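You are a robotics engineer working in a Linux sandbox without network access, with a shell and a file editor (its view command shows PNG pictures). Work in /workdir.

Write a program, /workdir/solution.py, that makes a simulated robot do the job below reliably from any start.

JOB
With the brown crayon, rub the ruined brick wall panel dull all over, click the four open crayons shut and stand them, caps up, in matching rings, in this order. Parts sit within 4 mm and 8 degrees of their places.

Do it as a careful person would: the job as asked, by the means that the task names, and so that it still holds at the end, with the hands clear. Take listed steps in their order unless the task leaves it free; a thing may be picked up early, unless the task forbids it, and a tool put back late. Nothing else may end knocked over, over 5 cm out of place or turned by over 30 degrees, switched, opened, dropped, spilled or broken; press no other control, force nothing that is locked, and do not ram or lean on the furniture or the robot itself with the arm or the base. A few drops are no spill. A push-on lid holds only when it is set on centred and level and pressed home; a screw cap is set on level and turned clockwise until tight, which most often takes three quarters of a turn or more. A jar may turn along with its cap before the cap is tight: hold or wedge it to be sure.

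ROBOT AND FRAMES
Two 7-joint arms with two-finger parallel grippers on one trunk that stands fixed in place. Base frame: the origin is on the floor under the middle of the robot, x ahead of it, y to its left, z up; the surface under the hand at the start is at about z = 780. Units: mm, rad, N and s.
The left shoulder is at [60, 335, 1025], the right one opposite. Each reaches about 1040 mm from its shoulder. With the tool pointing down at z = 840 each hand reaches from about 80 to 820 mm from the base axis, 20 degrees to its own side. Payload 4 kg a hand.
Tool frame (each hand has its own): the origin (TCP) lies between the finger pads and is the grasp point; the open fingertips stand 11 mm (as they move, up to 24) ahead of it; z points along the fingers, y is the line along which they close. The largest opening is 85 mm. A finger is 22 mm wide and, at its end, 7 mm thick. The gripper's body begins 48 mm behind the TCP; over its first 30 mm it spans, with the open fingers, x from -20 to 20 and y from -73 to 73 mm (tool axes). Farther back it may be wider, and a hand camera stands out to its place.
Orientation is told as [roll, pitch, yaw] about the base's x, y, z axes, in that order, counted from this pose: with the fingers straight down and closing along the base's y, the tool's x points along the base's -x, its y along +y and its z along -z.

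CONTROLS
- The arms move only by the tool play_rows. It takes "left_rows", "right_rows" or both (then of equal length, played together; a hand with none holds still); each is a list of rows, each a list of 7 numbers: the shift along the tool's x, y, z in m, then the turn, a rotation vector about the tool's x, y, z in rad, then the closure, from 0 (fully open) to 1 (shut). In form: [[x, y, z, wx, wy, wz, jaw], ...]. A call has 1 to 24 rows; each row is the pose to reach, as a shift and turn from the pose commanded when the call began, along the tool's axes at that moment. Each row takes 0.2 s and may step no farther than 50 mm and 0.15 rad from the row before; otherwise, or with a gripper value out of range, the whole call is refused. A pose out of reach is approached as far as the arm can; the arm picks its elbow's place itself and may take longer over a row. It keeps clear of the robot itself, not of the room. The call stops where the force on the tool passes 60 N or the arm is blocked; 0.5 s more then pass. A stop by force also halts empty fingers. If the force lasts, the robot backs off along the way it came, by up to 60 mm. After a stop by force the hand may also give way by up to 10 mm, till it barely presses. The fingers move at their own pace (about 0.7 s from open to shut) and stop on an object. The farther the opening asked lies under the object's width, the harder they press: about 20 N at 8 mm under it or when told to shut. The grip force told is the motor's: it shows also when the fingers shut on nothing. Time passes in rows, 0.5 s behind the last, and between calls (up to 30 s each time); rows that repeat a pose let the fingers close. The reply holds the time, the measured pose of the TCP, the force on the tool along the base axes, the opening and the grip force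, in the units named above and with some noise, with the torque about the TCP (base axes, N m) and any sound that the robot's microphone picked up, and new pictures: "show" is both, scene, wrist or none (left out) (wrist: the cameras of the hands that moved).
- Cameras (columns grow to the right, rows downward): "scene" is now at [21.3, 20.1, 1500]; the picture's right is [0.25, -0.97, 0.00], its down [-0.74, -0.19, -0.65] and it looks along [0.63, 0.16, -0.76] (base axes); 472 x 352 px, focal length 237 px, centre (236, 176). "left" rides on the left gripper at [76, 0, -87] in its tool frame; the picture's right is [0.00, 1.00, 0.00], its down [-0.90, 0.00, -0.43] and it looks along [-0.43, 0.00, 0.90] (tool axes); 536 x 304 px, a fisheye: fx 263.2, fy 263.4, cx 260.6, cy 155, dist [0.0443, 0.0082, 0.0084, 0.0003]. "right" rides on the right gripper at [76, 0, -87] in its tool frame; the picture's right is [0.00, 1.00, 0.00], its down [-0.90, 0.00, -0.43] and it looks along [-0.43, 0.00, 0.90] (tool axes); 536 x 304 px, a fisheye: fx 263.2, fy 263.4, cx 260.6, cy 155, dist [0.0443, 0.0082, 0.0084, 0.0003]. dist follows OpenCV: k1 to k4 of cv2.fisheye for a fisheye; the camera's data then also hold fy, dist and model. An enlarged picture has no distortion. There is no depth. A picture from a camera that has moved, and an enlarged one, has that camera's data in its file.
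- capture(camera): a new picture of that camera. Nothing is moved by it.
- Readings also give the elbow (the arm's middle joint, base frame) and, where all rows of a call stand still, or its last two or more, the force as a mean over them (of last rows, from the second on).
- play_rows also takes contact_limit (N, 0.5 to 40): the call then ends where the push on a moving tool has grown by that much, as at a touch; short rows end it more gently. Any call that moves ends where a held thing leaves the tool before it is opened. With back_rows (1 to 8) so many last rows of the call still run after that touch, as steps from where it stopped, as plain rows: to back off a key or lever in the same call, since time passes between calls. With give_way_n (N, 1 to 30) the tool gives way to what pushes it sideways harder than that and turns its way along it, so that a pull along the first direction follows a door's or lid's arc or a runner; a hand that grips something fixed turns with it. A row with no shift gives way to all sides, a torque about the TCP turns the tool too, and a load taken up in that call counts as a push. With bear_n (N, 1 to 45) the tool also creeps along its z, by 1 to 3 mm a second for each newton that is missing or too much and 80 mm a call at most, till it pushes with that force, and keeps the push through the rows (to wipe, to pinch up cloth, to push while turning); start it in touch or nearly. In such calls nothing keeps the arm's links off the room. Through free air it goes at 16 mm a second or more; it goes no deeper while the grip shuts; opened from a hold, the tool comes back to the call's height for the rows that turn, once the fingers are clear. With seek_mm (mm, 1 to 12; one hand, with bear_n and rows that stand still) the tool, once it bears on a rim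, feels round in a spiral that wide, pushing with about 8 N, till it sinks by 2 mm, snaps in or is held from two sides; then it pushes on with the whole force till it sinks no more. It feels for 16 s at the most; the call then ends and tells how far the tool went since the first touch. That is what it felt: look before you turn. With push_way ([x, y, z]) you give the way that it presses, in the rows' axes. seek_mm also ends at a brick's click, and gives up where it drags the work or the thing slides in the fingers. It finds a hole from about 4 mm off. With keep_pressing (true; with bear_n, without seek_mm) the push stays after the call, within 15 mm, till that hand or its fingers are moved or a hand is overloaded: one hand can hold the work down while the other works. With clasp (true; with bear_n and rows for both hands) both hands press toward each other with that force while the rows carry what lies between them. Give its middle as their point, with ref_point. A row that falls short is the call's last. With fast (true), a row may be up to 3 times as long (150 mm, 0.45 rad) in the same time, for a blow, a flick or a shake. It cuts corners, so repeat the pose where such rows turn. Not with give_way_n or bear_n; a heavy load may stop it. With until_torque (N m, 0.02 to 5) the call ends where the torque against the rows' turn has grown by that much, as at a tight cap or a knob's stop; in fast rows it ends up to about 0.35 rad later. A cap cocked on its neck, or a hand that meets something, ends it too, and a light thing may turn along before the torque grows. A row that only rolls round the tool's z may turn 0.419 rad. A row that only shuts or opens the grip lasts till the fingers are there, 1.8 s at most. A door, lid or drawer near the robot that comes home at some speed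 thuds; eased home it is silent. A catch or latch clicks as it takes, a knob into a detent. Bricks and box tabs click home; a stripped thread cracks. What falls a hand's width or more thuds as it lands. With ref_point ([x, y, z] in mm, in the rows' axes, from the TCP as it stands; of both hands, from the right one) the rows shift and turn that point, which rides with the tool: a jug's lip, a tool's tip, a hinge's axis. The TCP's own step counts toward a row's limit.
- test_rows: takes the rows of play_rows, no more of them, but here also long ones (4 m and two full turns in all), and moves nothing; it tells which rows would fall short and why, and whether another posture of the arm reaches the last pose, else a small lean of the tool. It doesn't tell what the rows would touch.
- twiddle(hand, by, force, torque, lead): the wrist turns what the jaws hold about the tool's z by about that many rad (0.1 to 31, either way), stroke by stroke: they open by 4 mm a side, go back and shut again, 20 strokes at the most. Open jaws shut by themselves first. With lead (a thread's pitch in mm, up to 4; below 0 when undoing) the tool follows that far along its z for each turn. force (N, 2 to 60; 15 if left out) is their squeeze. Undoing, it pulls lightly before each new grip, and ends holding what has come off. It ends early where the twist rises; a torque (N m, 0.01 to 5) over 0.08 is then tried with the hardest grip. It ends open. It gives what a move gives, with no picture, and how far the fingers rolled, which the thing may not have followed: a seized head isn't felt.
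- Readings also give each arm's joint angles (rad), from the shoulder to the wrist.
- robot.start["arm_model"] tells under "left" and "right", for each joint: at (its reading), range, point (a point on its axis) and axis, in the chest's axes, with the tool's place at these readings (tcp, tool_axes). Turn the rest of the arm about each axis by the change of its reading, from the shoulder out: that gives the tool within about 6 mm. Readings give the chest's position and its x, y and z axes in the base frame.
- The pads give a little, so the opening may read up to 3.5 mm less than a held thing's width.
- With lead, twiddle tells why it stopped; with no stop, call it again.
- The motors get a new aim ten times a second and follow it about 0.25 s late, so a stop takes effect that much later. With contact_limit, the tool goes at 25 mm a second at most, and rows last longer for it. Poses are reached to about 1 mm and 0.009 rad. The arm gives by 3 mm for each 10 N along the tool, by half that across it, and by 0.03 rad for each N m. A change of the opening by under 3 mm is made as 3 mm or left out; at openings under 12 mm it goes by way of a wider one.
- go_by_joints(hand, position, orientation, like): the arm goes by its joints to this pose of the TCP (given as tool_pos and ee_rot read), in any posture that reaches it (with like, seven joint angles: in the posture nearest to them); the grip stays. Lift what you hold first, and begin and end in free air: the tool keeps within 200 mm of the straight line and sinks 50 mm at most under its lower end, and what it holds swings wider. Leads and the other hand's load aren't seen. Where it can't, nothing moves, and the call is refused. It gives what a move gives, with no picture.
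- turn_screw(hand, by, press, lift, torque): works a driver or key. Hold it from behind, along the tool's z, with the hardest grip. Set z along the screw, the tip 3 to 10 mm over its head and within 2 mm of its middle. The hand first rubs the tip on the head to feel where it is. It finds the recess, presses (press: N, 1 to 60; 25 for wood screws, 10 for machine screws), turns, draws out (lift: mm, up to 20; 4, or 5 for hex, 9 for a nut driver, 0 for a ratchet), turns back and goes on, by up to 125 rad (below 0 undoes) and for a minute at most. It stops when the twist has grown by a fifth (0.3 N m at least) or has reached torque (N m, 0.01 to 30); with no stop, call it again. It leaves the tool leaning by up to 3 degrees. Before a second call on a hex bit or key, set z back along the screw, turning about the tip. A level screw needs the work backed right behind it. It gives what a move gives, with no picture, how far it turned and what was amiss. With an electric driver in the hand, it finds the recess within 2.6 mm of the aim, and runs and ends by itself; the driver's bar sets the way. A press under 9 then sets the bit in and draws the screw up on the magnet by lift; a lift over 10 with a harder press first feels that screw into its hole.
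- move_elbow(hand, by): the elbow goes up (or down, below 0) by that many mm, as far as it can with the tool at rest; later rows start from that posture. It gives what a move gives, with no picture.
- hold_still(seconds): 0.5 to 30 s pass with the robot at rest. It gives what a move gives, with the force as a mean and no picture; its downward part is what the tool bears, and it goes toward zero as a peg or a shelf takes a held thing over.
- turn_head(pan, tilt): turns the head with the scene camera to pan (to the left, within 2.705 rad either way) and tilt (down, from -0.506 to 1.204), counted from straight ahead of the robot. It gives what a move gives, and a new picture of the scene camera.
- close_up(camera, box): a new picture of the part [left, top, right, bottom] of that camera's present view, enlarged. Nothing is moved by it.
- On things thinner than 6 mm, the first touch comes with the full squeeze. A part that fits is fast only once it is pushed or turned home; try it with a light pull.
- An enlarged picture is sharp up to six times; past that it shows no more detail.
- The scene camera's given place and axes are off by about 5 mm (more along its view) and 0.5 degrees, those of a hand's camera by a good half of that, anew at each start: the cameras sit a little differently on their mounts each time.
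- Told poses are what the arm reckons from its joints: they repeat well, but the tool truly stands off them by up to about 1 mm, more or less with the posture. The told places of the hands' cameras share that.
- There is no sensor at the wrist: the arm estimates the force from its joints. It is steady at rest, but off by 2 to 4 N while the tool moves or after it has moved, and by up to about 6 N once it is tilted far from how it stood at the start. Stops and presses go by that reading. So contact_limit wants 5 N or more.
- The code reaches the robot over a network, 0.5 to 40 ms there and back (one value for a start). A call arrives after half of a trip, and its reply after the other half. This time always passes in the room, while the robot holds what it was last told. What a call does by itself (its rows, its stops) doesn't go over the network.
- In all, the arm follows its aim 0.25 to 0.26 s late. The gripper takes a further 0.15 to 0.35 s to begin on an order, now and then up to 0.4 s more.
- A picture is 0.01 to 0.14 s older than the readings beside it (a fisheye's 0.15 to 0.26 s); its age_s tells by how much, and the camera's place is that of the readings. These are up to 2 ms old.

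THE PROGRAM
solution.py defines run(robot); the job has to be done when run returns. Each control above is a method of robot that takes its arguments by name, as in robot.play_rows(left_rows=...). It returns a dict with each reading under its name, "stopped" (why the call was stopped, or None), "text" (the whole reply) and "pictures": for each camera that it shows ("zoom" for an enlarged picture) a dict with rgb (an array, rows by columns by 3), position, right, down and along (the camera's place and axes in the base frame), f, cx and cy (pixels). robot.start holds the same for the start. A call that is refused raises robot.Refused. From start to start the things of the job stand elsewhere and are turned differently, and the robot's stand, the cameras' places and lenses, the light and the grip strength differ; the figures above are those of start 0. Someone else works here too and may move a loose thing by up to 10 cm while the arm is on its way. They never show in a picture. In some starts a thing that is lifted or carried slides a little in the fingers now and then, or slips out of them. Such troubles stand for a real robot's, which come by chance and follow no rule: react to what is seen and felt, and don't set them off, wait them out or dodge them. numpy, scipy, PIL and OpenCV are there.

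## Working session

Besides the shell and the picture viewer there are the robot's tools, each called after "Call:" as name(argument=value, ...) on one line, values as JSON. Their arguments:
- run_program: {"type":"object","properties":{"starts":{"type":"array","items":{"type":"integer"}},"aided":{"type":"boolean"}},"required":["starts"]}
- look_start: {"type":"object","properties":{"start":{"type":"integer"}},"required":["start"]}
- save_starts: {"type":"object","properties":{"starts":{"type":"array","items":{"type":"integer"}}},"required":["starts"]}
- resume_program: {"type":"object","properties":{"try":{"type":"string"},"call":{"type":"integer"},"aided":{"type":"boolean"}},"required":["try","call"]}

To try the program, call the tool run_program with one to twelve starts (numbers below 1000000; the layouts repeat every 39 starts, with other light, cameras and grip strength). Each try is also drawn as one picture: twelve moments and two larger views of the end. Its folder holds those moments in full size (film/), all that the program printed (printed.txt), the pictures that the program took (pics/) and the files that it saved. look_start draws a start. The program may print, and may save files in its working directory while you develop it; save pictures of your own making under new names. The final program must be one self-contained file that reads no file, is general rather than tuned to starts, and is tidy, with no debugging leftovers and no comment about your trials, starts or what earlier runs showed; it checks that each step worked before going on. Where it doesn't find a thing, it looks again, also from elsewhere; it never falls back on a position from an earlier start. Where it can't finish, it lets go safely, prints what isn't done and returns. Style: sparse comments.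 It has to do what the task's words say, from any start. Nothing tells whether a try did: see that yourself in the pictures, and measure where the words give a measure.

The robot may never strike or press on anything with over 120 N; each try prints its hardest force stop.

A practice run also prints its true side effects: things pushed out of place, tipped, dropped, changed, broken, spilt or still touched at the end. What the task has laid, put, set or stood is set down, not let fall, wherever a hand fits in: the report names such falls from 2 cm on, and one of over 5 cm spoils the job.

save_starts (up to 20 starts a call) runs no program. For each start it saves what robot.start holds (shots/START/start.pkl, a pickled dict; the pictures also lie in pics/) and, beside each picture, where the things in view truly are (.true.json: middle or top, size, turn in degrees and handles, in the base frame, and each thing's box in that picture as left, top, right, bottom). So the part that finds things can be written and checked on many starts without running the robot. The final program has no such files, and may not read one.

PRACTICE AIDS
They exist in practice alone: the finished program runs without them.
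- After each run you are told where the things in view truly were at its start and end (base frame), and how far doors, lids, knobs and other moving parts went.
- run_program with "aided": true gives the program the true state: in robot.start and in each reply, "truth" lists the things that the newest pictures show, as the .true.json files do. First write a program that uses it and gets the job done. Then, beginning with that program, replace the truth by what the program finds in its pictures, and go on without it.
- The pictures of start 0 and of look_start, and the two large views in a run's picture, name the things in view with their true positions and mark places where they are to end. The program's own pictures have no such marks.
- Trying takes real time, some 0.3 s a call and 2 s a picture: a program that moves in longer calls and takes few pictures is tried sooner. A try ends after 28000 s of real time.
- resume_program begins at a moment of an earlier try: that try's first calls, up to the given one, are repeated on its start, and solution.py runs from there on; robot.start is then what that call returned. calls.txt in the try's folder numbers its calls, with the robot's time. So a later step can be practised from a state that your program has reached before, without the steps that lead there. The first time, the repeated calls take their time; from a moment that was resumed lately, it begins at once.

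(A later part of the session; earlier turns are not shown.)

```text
truly, at the end (base frame, mm): brown crayon middle [635.0, 272.0, 856.0], turned 5.0 degrees; ruined brick wall panel middle [664.0, 55.0, 790.0], turned -104.0 degrees; crayon stand middle [660.0, 296.0, 810.0], turned -91.0 degrees; red crayon middle [636.0, 321.0, 856.0], turned 95.0 degrees; green crayon middle [686.0, 321.0, 856.0], turned 94.0 degrees; yellow crayon middle [685.0, 271.0, 856.0], turned 72.0 degrees; red crayon cap middle [636.0, 321.0, 911.0], turned -105.0 degrees; brown crayon cap middle [635.0, 272.0, 911.0], turned 33.0 degrees; green crayon cap middle [686.0, 321.0, 911.0], turned -106.0 degrees; yellow crayon cap middle [685.0, 271.0, 911.0], turned -84.0 degrees; wet paste panel middle [520.0, -225.0, 782.0], turned -96.0 degrees; heat tool switch middle [596.0, -441.0, 840.0], slid to 0.0 (shut 0.0, open 14.0); heat tool middle [599.0, -424.0, 807.0], turned -102.0 degrees; brown crayon stick middle [635.0, 272.0, 908.0], slid to 26.8 (shut 0.0, open 28.0); red crayon stick middle [636.0, 321.0, 895.0], slid to 14.0 (shut 0.0, open 28.0); glazed brick panel middle [525.0, 430.0, 782.0], turned -85.0 degrees
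truly, parts that move: brown crayon twist knob turns from 0 (shut) to 1260 (open) degrees: 1260 at the start, 1207.3 to 1260 on the way, 1207.3 at the end; green crayon stick slides from 0 (shut) to 28 (open) mm: 14 at the start, 14 to 14 on the way, 14 at the end; red crayon stick slides from 0 (shut) to 28 (open) mm: 14 at the start, 14 to 14 on the way, 14 at the end; green crayon twist knob turns from 0 (shut) to 1260 (open) degrees: 630 at the start, 630 to 630 on the way, 630 at the end; red crayon twist knob turns from 0 (shut) to 1260 (open) degrees: 630 at the start, 630 to 630 on the way, 630 at the end; heat tool switch slides from 0 (shut) to 14 (open) mm: 0 at the start, 0 to 0 on the way, 0 at the end; brown crayon stick slides from 0 (shut) to 28 (open) mm: 28 at the start, 26.8 to 28 on the way, 26.8 at the end; yellow crayon twist knob turns from 0 (shut) to 1260 (open) degrees: 630 at the start, 630 to 630 on the way, 630 at the end
Done.

start 624009: the program ran to its end; ended at 1571 s after 798 calls; force stops 0; side effects: none; picture: runs/051_start624009/film.png
truly, at the start (base frame, mm): brown crayon middle [530.0, -54.0, 794.0], turned -128.0 degrees; ruined brick wall panel middle [664.0, 5.0, 790.0], turned -104.0 degrees; crayon stand middle [660.0, 245.0, 810.0], turned -90.0 degrees; red crayon middle [555.0, 215.0, 794.0], turned 0.0 degrees; green crayon middle [500.0, 215.0, 794.0], turned 0.0 degrees; yellow crayon middle [775.0, -120.0, 794.0], turned 0.0 degrees; red crayon cap middle [630.0, 140.0, 794.0], turned 90.0 degrees; brown crayon cap middle [630.0, -140.0, 806.0], turned -90.0 degrees; green crayon cap middle [515.0, 90.0, 794.0], turned 90.0 degrees; yellow crayon cap middle [700.0, -110.0, 794.0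], turned 90.0 degrees; green crayon twist knob middle [500.0, 267.0, 794.0], turned to 630.0 degrees (shut 0.0, open 1260.0); green crayon stick middle [500.0, 176.0, 794.0], slid to 14.0 (shut 0.0, open 28.0); red crayon twist knob middle [555.0, 267.0, 794.0], turned to 630.0 degrees (shut 0.0, open 1260.0); red crayon stick middle [555.0, 176.0, 794.0], slid to 14.0 (shut 0.0, open 28.0); glazed brick panel middle [525.0, 380.0, 782.0], turned -85.0 degrees; backing board middle [620.0, 395.0, 781.0], turned -94.0 degrees
truly, at the end (base frame, mm): brown crayon middle [635.0, 220.0, 856.0], turned 6.0 degrees; ruined brick wall panel middle [664.0, 4.0, 790.0], turned -104.0 degrees; crayon stand middle [660.0, 246.0, 810.0], turned -90.0 degrees; red crayon middle [634.0, 271.0, 856.0], turned 100.0 degrees; green crayon middle [685.0, 271.0, 856.0], turned 96.0 degrees; yellow crayon middle [685.0, 220.0, 856.0], turned 3.0 degrees; red crayon cap middle [634.0, 271.0, 911.0], turned -101.0 degrees; brown crayon cap middle [635.0, 220.0, 911.0], turned 38.0 degrees; green crayon cap middle [685.0, 271.0, 911.0], turned -102.0 degrees; yellow crayon cap middle [685.0, 220.0, 911.0], turned -105.0 degrees; wet paste panel middle [520.0, -275.0, 782.0], turned -96.0 degrees; heat tool switch middle [595.0, -491.0, 840.0], slid to 0.0 (shut 0.0, open 14.0); heat tool middle [599.0, -474.0, 807.0], turned -102.0 degrees; red crayon stick middle [634.0, 271.0, 895.0], slid to 14.0 (shut 0.0, open 28.0); brown crayon stick middle [635.0, 220.0, 909.0], slid to 27.6 (shut 0.0, open 28.0); glazed brick panel middle [525.0, 380.0, 782.0], turned -85.0 degrees
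truly, parts that move: green crayon twist knob turns from 0 (shut) to 1260 (open) degrees: 630 at the start, 630 to 630 on the way, 630 at the end; green crayon stick slides from 0 (shut) to 28 (open) mm: 14 at the start, 14 to 14 on the way, 14 at the end; red crayon twist knob turns from 0 (shut) to 1260 (open) degrees: 630 at the start, 630 to 630 on the way, 630 at the end; red crayon stick slides from 0 (shut) to 28 (open) mm: 14 at the start, 14 to 14 on the way, 14 at the end; heat tool switch slides from 0 (shut) to 14 (open) mm: 0 at the start, 0 to 0 on the way, 0 at the end; brown crayon twist knob turns from 0 (shut) to 1260 (open) degrees: 1260 at the start, 1242.7 to 1260 on the way, 1242.7 at the end; brown crayon stick slides from 0 (shut) to 28 (open) mm: 28 at the start, 27.6 to 28 on the way, 27.6 at the end; yellow crayon twist knob turns from 0 (shut) to 1260 (open) degrees: 630 at the start, 630 to 630 on the way, 630 at the end
Done.

start 663024: the program ran to its end; ended at 1590 s after 808 calls; force stops 0; side effects: none; picture: runs/051_start663024/film.png
truly, at the start (base frame, mm): brown crayon middle [529.0, -104.0, 794.0], turned -128.0 degrees; ruined brick wall panel middle [664.0, -45.0, 790.0], turned -104.0 degrees; crayon stand middle [660.0, 195.0, 810.0], turned -90.0 degrees; red crayon middle [555.0, 165.0, 794.0], turned 0.0 degrees; green crayon middle [500.0, 165.0, 794.0], turned 0.0 degrees; yellow crayon middle [775.0, -170.0, 794.0], turned 0.0 degrees; red crayon cap middle [630.0, 90.0, 794.0], turned 90.0 degrees; brown crayon cap middle [630.0, -190.0, 806.0], turned -90.0 degrees; green crayon cap middle [515.0, 40.0, 794.0], turned 90.0 degrees; yellow crayon cap middle [700.0, -160.0,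 794.0], turned 90.0 degrees; wet paste panel middle [520.0, -325.0, 782.0], turned -96.0 degrees; brown crayon twist knob middle [497.0, -144.0, 794.0], turned to 1260.0 degrees (shut 0.0, open 1260.0); brown crayon stick middle [563.0, -62.0, 794.0], slid to 28.0 (shut 0.0, open 28.0); green crayon twist knob middle [500.0, 217.0, 794.0], turned to 630.0 degrees (shut 0.0, open 1260.0); green crayon stick middle [500.0, 126.0, 794.0], slid to 14.0 (shut 0.0, open 28.0); powdered panel middle [700.0, -330.0, 782.0], turned -82.0 degrees
truly, at the end (base frame, mm): brown crayon middle [636.0, 171.0, 856.0], turned 10.0 degrees; ruined brick wall panel middle [663.0, -45.0, 790.0], turned -104.0 degrees; crayon stand middle [661.0, 195.0, 810.0], turned -90.0 degrees; red crayon middle [636.0, 221.0, 856.0], turned 93.0 degrees; green crayon middle [685.0, 220.0, 856.0], turned 93.0 degrees; yellow crayon middle [685.0, 170.0, 856.0], turned 119.0 degrees; red crayon cap middle [636.0, 221.0, 911.0], turned -107.0 degrees; brown crayon cap middle [636.0, 171.0, 911.0], turned 45.0 degrees; green crayon cap middle [685.0, 220.0, 911.0], turned -106.0 degrees; yellow crayon cap middle [685.0, 170.0, 911.0], turned -125.0 degrees; wet paste panel middle [520.0, -325.0, 782.0], turned -96.0 degrees; heat tool middle [599.0, -524.0, 807.0], turned -102.0 degrees; red crayon stick middle [636.0, 221.0, 895.0], slid to 14.0 (shut 0.0, open 28.0); glazed brick panel middle [525.0, 330.0, 782.0], turned -85.0 degrees; brown crayon stick middle [636.0, 171.0, 909.0], slid to 27.6 (shut 0.0, open 28.0); blank grey board middle [515.0, 480.0, 781.0], turned -93.0 degrees
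truly, parts that move: brown crayon twist knob turns from 0 (shut) to 1260 (open) degrees: 1260 at the start, 1242.7 to 1260 on the way, 1242.7 at the end; brown crayon stick slides from 0 (shut) to 28 (open) mm: 28 at the start, 27.6 to 28 on the way, 27.6 at the end; green crayon twist knob turns from 0 (shut) to 1260 (open) degrees: 630 at the start, 630 to 630 on the way, 630 at the end; green crayon stick slides from 0 (shut) to 28 (open) mm: 14 at the start, 14 to 14 on the way, 14 at the end; heat tool switch slides from 0 (shut) to 14 (open) mm: 0 at the start, 0 to 0 on the way, 0 at the end; red crayon stick slides from 0 (shut) to 28 (open) mm: 14 at the start, 14 to 14 on the way, 14 at the end; red crayon twist knob turns from 0 (shut) to 1260 (open) degrees: 630 at the start, 630 to 630 on the way, 630 at the end; yellow crayon twist knob turns from 0 (shut) to 1260 (open) degrees: 630 at the start, 630 to 630 on the way, 630 at the end
Done.

start 702036: the program ran to its end; ended at 1586 s after 808 calls; force stops 0; side effects: none; picture: runs/051_start702036/film.png
truly, at the start (base frame, mm): brown crayon middle [529.0, -104.0, 794.0], turned -128.0 degrees; ruined brick wall panel middle [664.0, -45.0, 790.0], turned -104.0 degrees; crayon stand middle [660.0, 195.0, 810.0], turned -90.0 degrees; red crayon middle [555.0, 165.0, 794.0], turned 0.0 degrees; green crayon middle [500.0, 165.0, 794.0], turned 0.0 degrees; yellow crayon middle [775.0, -170.0, 794.0], turned 0.0 degrees; red crayon cap middle [630.0, 90.0, 794.0], turned 90.0 degrees; brown crayon cap middle [630.0, -190.0, 806.0], turned -90.0 degrees; green crayon cap middle [515.0, 40.0, 794.0], turned 90.0 degrees; yellow crayon cap middle [700.0, -160.0,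 794.0], turned 90.0 degrees; green crayon stick middle [500.0, 126.0, 794.0], slid to 14.0 (shut 0.0, open 28.0); green crayon twist knob middle [500.0, 217.0, 794.0], turned to 630.0 degrees (shut 0.0, open 1260.0); red crayon stick middle [555.0, 126.0, 794.0], slid to 14.0 (shut 0.0, open 28.0); red crayon twist knob middle [555.0, 217.0, 794.0], turned to 630.0 degrees (shut 0.0, open 1260.0); glazed brick panel middle [525.0, 330.0, 782.0], turned -85.0 degrees; brown crayon twist knob middle [497.0, -144.0, 794.0], turned to 1260.0 degrees (shut 0.0, open 1260.0)
truly, at the end (base frame, mm): brown crayon middle [634.0, 170.0, 856.0], turned 6.0 degrees; ruined brick wall panel middle [662.0, -46.0, 790.0], turned -104.0 degrees; crayon stand middle [660.0, 195.0, 810.0], turned -90.0 degrees; red crayon middle [635.0, 220.0, 856.0], turned 97.0 degrees; green crayon middle [685.0, 219.0, 856.0], turned 98.0 degrees; yellow crayon middle [685.0, 170.0, 856.0], turned 65.0 degrees; red crayon cap middle [635.0, 220.0, 911.0], turned -104.0 degrees; brown crayon cap middle [634.0, 170.0, 911.0], turned 38.0 degrees; green crayon cap middle [685.0, 219.0, 911.0], turned -101.0 degrees; yellow crayon cap middle [685.0, 170.0, 911.0], turned -104.0 degrees; wet paste panel middle [520.0, -325.0, 782.0], turned -96.0 degrees; heat tool middle [599.0, -524.0, 807.0], turned -102.0 degrees; red crayon stick middle [635.0, 220.0, 895.0], slid to 14.0 (shut 0.0, open 28.0); glazed brick panel middle [525.0, 330.0, 782.0], turned -85.0 degrees; brown crayon stick middle [634.0, 170.0, 909.0], slid to 27.7 (shut 0.0, open 28.0); blank grey board middle [515.0, 480.0, 781.0], turned -93.0 degrees
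truly, parts that move: green crayon stick slides from 0 (shut) to 28 (open) mm: 14 at the start, 14 to 14 on the way, 14 at the end; green crayon twist knob turns from 0 (shut) to 1260 (open) degrees: 630 at the start, 630 to 630 on the way, 630 at the end; red crayon stick slides from 0 (shut) to 28 (open) mm: 14 at the start, 14 to 14 on the way, 14 at the end; red crayon twist knob turns from 0 (shut) to 1260 (open) degrees: 630 at the start, 630 to 630 on the way, 630 at the end; brown crayon twist knob turns from 0 (shut) to 1260 (open) degrees: 1260 at the start, 1246.5 to 1260 on the way, 1246.5 at the end; brown crayon stick slides from 0 (shut) to 28 (open) mm: 28 at the start, 27.7 to 28 on the way, 27.7 at the end; yellow crayon twist knob turns from 0 (shut) to 1260 (open) degrees: 630 at the start, 630 to 630 on the way, 630 at the end; yellow crayon stick slides from 0 (shut) to 28 (open) mm: 14 at the start, 14 to 14 on the way, 14 at the end
Done.

start 741016: the program ran to its end; ended at 1565 s after 808 calls; force stops 0; side effects: none; picture: runs/051_start741016/film.png
truly, at the start (base frame, mm): brown crayon middle [530.0, -153.0, 794.0], turned -128.0 degrees; ruined brick wall panel middle [664.0, -95.0, 790.0], turned -104.0 degrees; crayon stand middle [660.0, 145.0, 810.0], turned -90.0 degrees; red crayon middle [555.0, 115.0, 794.0], turned 0.0 degrees; green crayon middle [500.0, 115.0, 794.0], turned 0.0 degrees; yellow crayon middle [775.0, -220.0, 794.0], turned 0.0 degrees; red crayon cap middle [630.0, 40.0, 794.0], turned 90.0 degrees; brown crayon cap middle [630.0, -240.0, 806.0], turned -90.0 degrees; green crayon cap middle [515.0, -10.0, 794.0], turned 90.0 degrees; yellow crayon cap middle [700.0,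 -210.0, 794.0], turned 90.0 degrees; green crayon twist knob middle [500.0, 167.0, 794.0], turned to 630.0 degrees (shut 0.0, open 1260.0); green crayon stick middle [500.0, 76.0, 794.0], slid to 14.0 (shut 0.0, open 28.0); brown crayon twist knob middle [497.0, -194.0, 794.0], turned to 1260.0 degrees (shut 0.0, open 1260.0); red crayon twist knob middle [555.0, 167.0, 794.0], turned to 630.0 degrees (shut 0.0, open 1260.0); red crayon stick middle [555.0, 76.0, 794.0], slid to 14.0 (shut 0.0, open 28.0); glazed brick panel middle [525.0, 280.0, 782.0], turned -85.0 degrees
truly, at the end (base frame, mm): brown crayon middle [634.0, 121.0, 856.0], turned 10.0 degrees; ruined brick wall panel middle [664.0, -95.0, 790.0], turned -104.0 degrees; crayon stand middle [660.0, 145.0, 810.0], turned -90.0 degrees; red crayon middle [635.0, 170.0, 856.0], turned 94.0 degrees; green crayon middle [685.0, 170.0, 856.0], turned 97.0 degrees; yellow crayon middle [684.0, 121.0, 856.0], turned 96.0 degrees; red crayon cap middle [635.0, 170.0, 911.0], turned -106.0 degrees; brown crayon cap middle [634.0, 121.0, 911.0], turned 49.0 degrees; green crayon cap middle [685.0, 170.0, 911.0], turned -101.0 degrees; yellow crayon cap middle [684.0, 121.0, 911.0], turned -100.0 degrees; wet paste panel middle [520.0, -375.0, 782.0], turned -96.0 degrees; glazed brick panel middle [525.0, 280.0, 782.0], turned -85.0 degrees; blank grey board middle [515.0, 430.0, 781.0], turned -93.0 degrees; red crayon stick middle [635.0, 170.0, 895.0], slid to 14.0 (shut 0.0, open 28.0); heat tool middle [599.0, -574.0, 807.0], turned -102.0 degrees; powdered panel middle [700.0, -380.0, 782.0], turned -82.0 degrees
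truly, parts that move: green crayon twist knob turns from 0 (shut) to 1260 (open) degrees: 630 at the start, 630 to 630 on the way, 630 at the end; green crayon stick slides from 0 (shut) to 28 (open) mm: 14 at the start, 14 to 14 on the way, 14 at the end; brown crayon twist knob turns from 0 (shut) to 1260 (open) degrees: 1260 at the start, 1239.6 to 1260 on the way, 1239.6 at the end; red crayon twist knob turns from 0 (shut) to 1260 (open) degrees: 630 at the start, 630 to 630 on the way, 630 at the end; red crayon stick slides from 0 (shut) to 28 (open) mm: 14 at the start, 14 to 14 on the way, 14 at the end; brown crayon stick slides from 0 (shut) to 28 (open) mm: 28 at the start, 27.5 to 28 on the way, 27.5 at the end; yellow crayon twist knob turns from 0 (shut) to 1260 (open) degrees: 630 at the start, 630 to 630 on the way, 630 at the end; yellow crayon stick slides from 0 (shut) to 28 (open) mm: 14 at the start, 14 to 14 on the way, 14 at the end
Done.

start 780017: the program ran to its end; ended at 1610 s after 823 calls; force stops 0; side effects: none; picture: runs/051_start780017/film.png
truly, at the start (base frame, mm): brown crayon middle [529.0, -204.0, 794.0], turned -128.0 degrees; ruined brick wall panel middle [663.0, -145.0, 790.0], turned -104.0 degrees; crayon stand middle [660.0, 95.0, 810.0], turned -90.0 degrees; red crayon middle [555.0, 65.0, 794.0], turned 0.0 degrees; green crayon middle [500.0, 65.0, 794.0], turned 0.0 degrees; yellow crayon middle [775.0, -270.0, 794.0], turned 0.0 degrees; red crayon cap middle [630.0, -10.0, 794.0], turned 90.0 degrees; brown crayon cap middle [630.0, -290.0, 806.0], turned -90.0 degrees; green crayon cap middle [515.0, -60.0, 794.0], turned 90.0 degrees; yellow crayon cap middle [700.0, -260.0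, 794.0], turned 90.0 degrees; brown crayon twist knob middle [497.0, -244.0, 794.0], turned to 1260.0 degrees (shut 0.0, open 1260.0); brown crayon stick middle [563.0, -162.0, 794.0], slid to 28.0 (shut 0.0, open 28.0); wet paste panel middle [520.0, -425.0, 782.0], turned -96.0 degrees; green crayon stick middle [500.0, 26.0, 794.0], slid to 14.0 (shut 0.0, open 28.0); glass craft mat middle [645.0, -100.0, 783.0], turned -90.0 degrees; green crayon twist knob middle [500.0, 117.0, 794.0], turned to 630.0 degrees (shut 0.0, open 1260.0)
truly, at the end (base frame, mm): brown crayon middle [635.0, 71.0, 856.0], turned 9.0 degrees; ruined brick wall panel middle [663.0, -145.0, 790.0], turned -104.0 degrees; crayon stand middle [660.0, 95.0, 810.0], turned -90.0 degrees; red crayon middle [636.0, 120.0, 856.0], turned 97.0 degrees; green crayon middle [686.0, 120.0, 856.0], turned 95.0 degrees; yellow crayon middle [685.0, 70.0, 856.0], turned 93.0 degrees; red crayon cap middle [636.0, 120.0, 911.0], turned -99.0 degrees; brown crayon cap middle [635.0, 71.0, 911.0], turned 48.0 degrees; green crayon cap middle [686.0, 120.0, 911.0], turned -106.0 degrees; yellow crayon cap middle [685.0, 70.0, 911.0], turned -106.0 degrees; wet paste panel middle [520.0, -425.0, 782.0], turned -96.0 degrees; blank grey board middle [515.0, 380.0, 781.0], turned -93.0 degrees; glazed brick panel middle [525.0, 230.0, 782.0], turned -85.0 degrees; paste spreader middle [525.0, 500.0, 784.0], turned -12.0 degrees; blank grey board middle [605.0, 385.0, 781.0], turned -86.0 degrees; red crayon stick middle [636.0, 120.0, 895.0], slid to 14.0 (shut 0.0, open 28.0)
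truly, parts that move: brown crayon twist knob turns from 0 (shut) to 1260 (open) degrees: 1260 at the start, 1245.9 to 1260 on the way, 1245.9 at the end; brown crayon stick slides from 0 (shut) to 28 (open) mm: 28 at the start, 27.7 to 28 on the way, 27.7 at the end; green crayon stick slides from 0 (shut) to 28 (open) mm: 14 at the start, 14 to 14 on the way, 14 at the end; green crayon twist knob turns from 0 (shut) to 1260 (open) degrees: 630 at the start, 630 to 630 on the way, 630 at the end; red crayon stick slides from 0 (shut) to 28 (open) mm: 14 at the start, 14 to 14 on the way, 14 at the end; red crayon twist knob turns from 0 (shut) to 1260 (open) degrees: 630 at the start, 630 to 630 on the way, 630 at the end; white crayon twist knob turns from 0 (shut) to 1260 (open) degrees: 630 at the start, 630 to 630 on the way, 630 at the end; black crayon twist knob turns from 0 (shut) to 1260 (open) degrees: 630 at the start, 630 to 630 on the way, 630 at the end
Done.
```

```bash
cd /workdir; python3 tools/panels.py 051; cmp solution.py bak/solution_1635.py && cmp solution.py runs/051_start780017/solution.py && echo "solution.py is the tested file"; grep -n "open(\|pickle\|truth\|import os\|print(" solution.py
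```

```text
051_start351006 ['048_zoom.png', '361_zoom.png'] [716.52 -46.37 793.  ] [716.83 -46.95 793.  ] redness drop min/median 0.058 0.121
051_start390014 ['047_zoom.png', '361_zoom.png'] [707.71 -43.27 793.  ] [706.81 -44.43 793.  ] redness drop min/median 0.061 0.125
051_start429023 ['046_zoom.png', '360_zoom.png'] [714.63 -40.84 793.  ] [714.31 -40.4  793.  ] redness drop min/median 0.058 0.117
051_start468013 ['049_zoom.png', '365_zoom.png'] [713.64 -95.3  793.  ] [713.89 -95.39 793.  ] redness drop min/median 0.036 0.094
051_start507022 ['058_zoom.png', '370_zoom.png'] [713.76 -93.54 793.  ] [714.98 -92.9  793.  ] redness drop min/median 0.022 0.081
051_start546010 ['062_zoom.png', '373_zoom.png'] [ 711.1  -147.38  793.  ] [ 710.78 -146.52  793.  ] redness drop min/median 0.04 0.092
051_start585000 ['049_zoom.png', '362_zoom.png'] [661.79  57.21 793.  ] [661.98  57.52 793.  ] redness drop min/median 0.037 0.107
051_start624009 ['048_zoom.png', '361_zoom.png'] [666.16   6.08 793.  ] [666.38   5.3  793.  ] redness drop min/median 0.039 0.107
051_start663024 ['047_zoom.png', '361_zoom.png'] [660.08 -41.77 793.  ] [660.   -40.88 793.  ] redness drop min/median 0.037 0.101
051_start702036 ['045_zoom.png', '359_zoom.png'] [663.93 -46.53 793.  ] [662.2  -46.98 793.  ] redness drop min/median 0.023 0.105
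051_start741016 ['046_zoom.png', '360_zoom.png'] [658.07 -98.77 793.  ] [658.04 -99.02 793.  ] redness drop min/median 0.057 0.114
051_start780017 ['064_zoom.png', '373_zoom.png'] [ 665.25 -145.94  793.  ] [ 664.84 -147.21  793.  ] redness drop min/median 0.026 0.076
solution.py is the tested file
1601:            print(f'Trouble: {trouble}.')
1614:        print('Not done: ' + ', '.join(undone) + '.' if undone else 'Done.')
```

View /workdir/view/a.png

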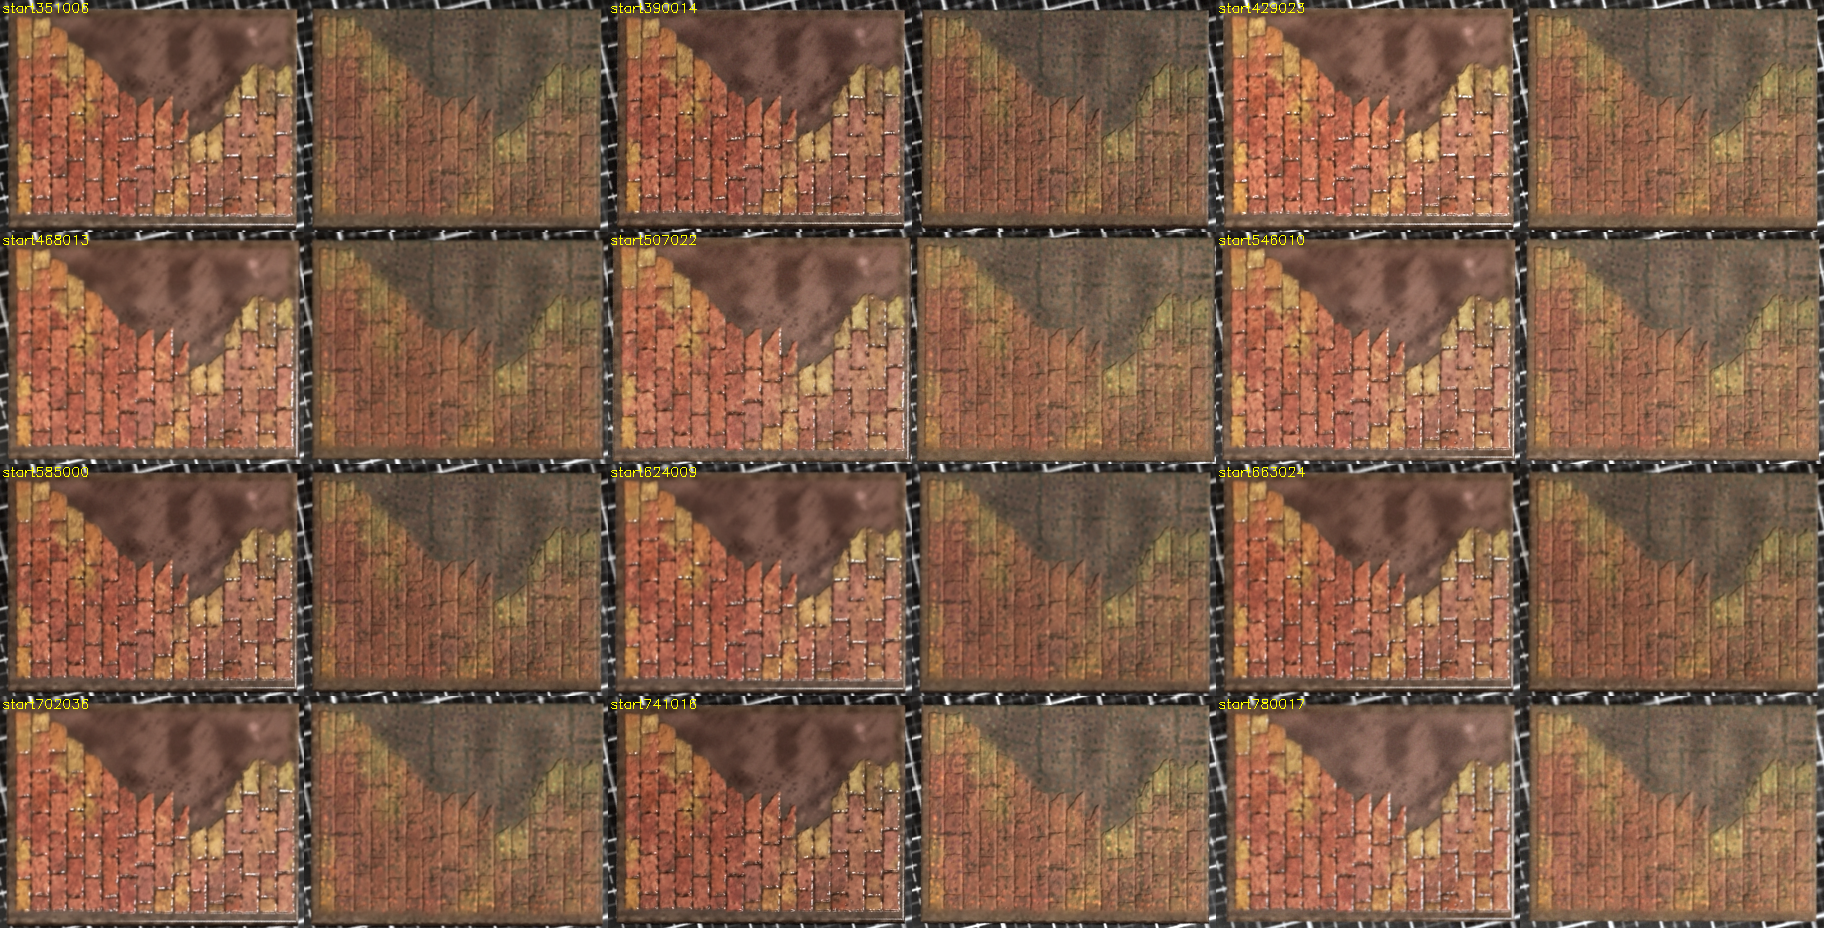

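View /workdir/runs/051_start507022/film.png

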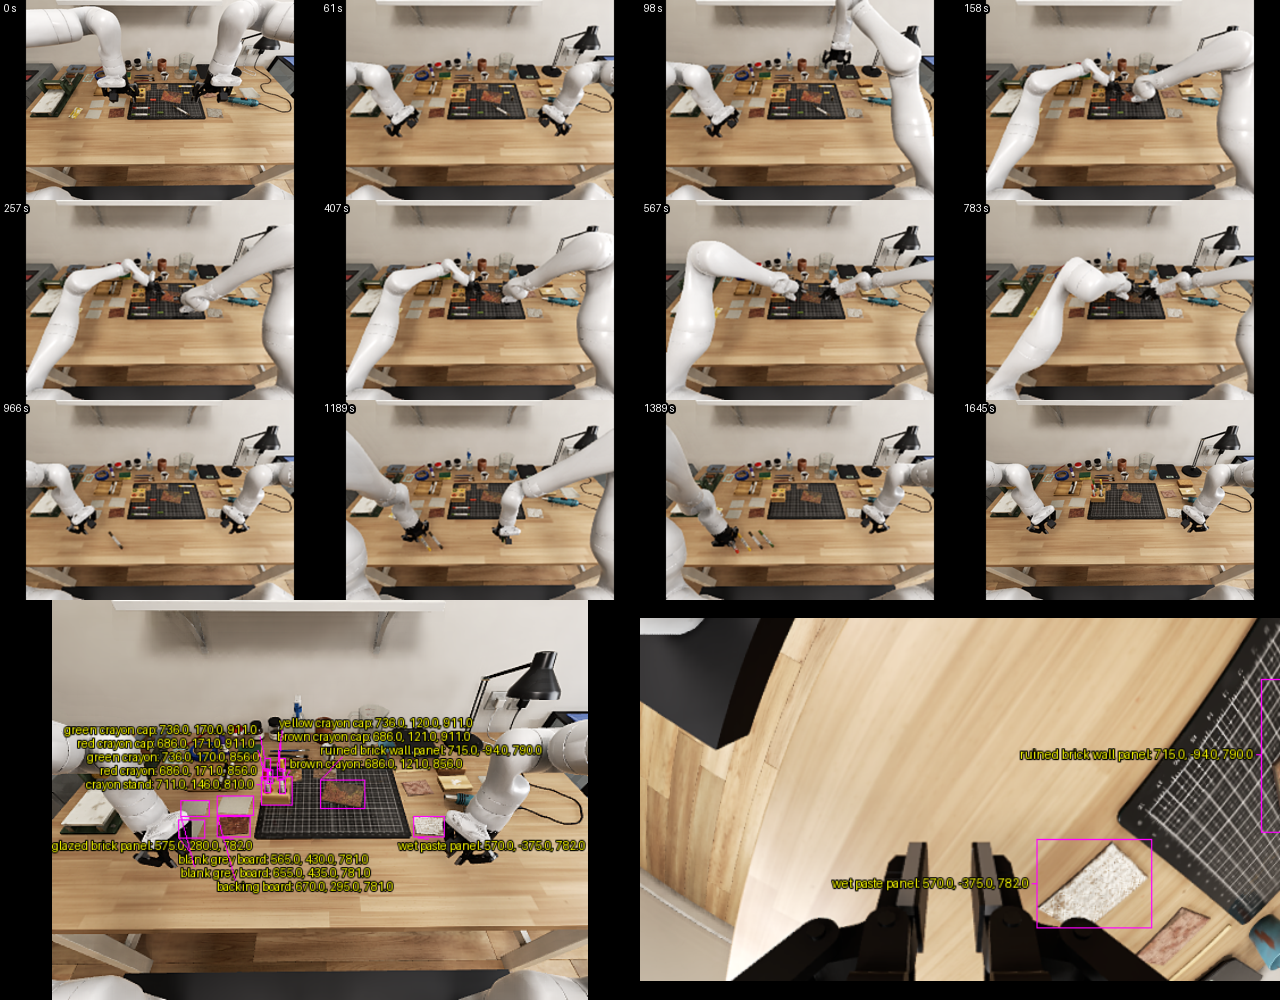

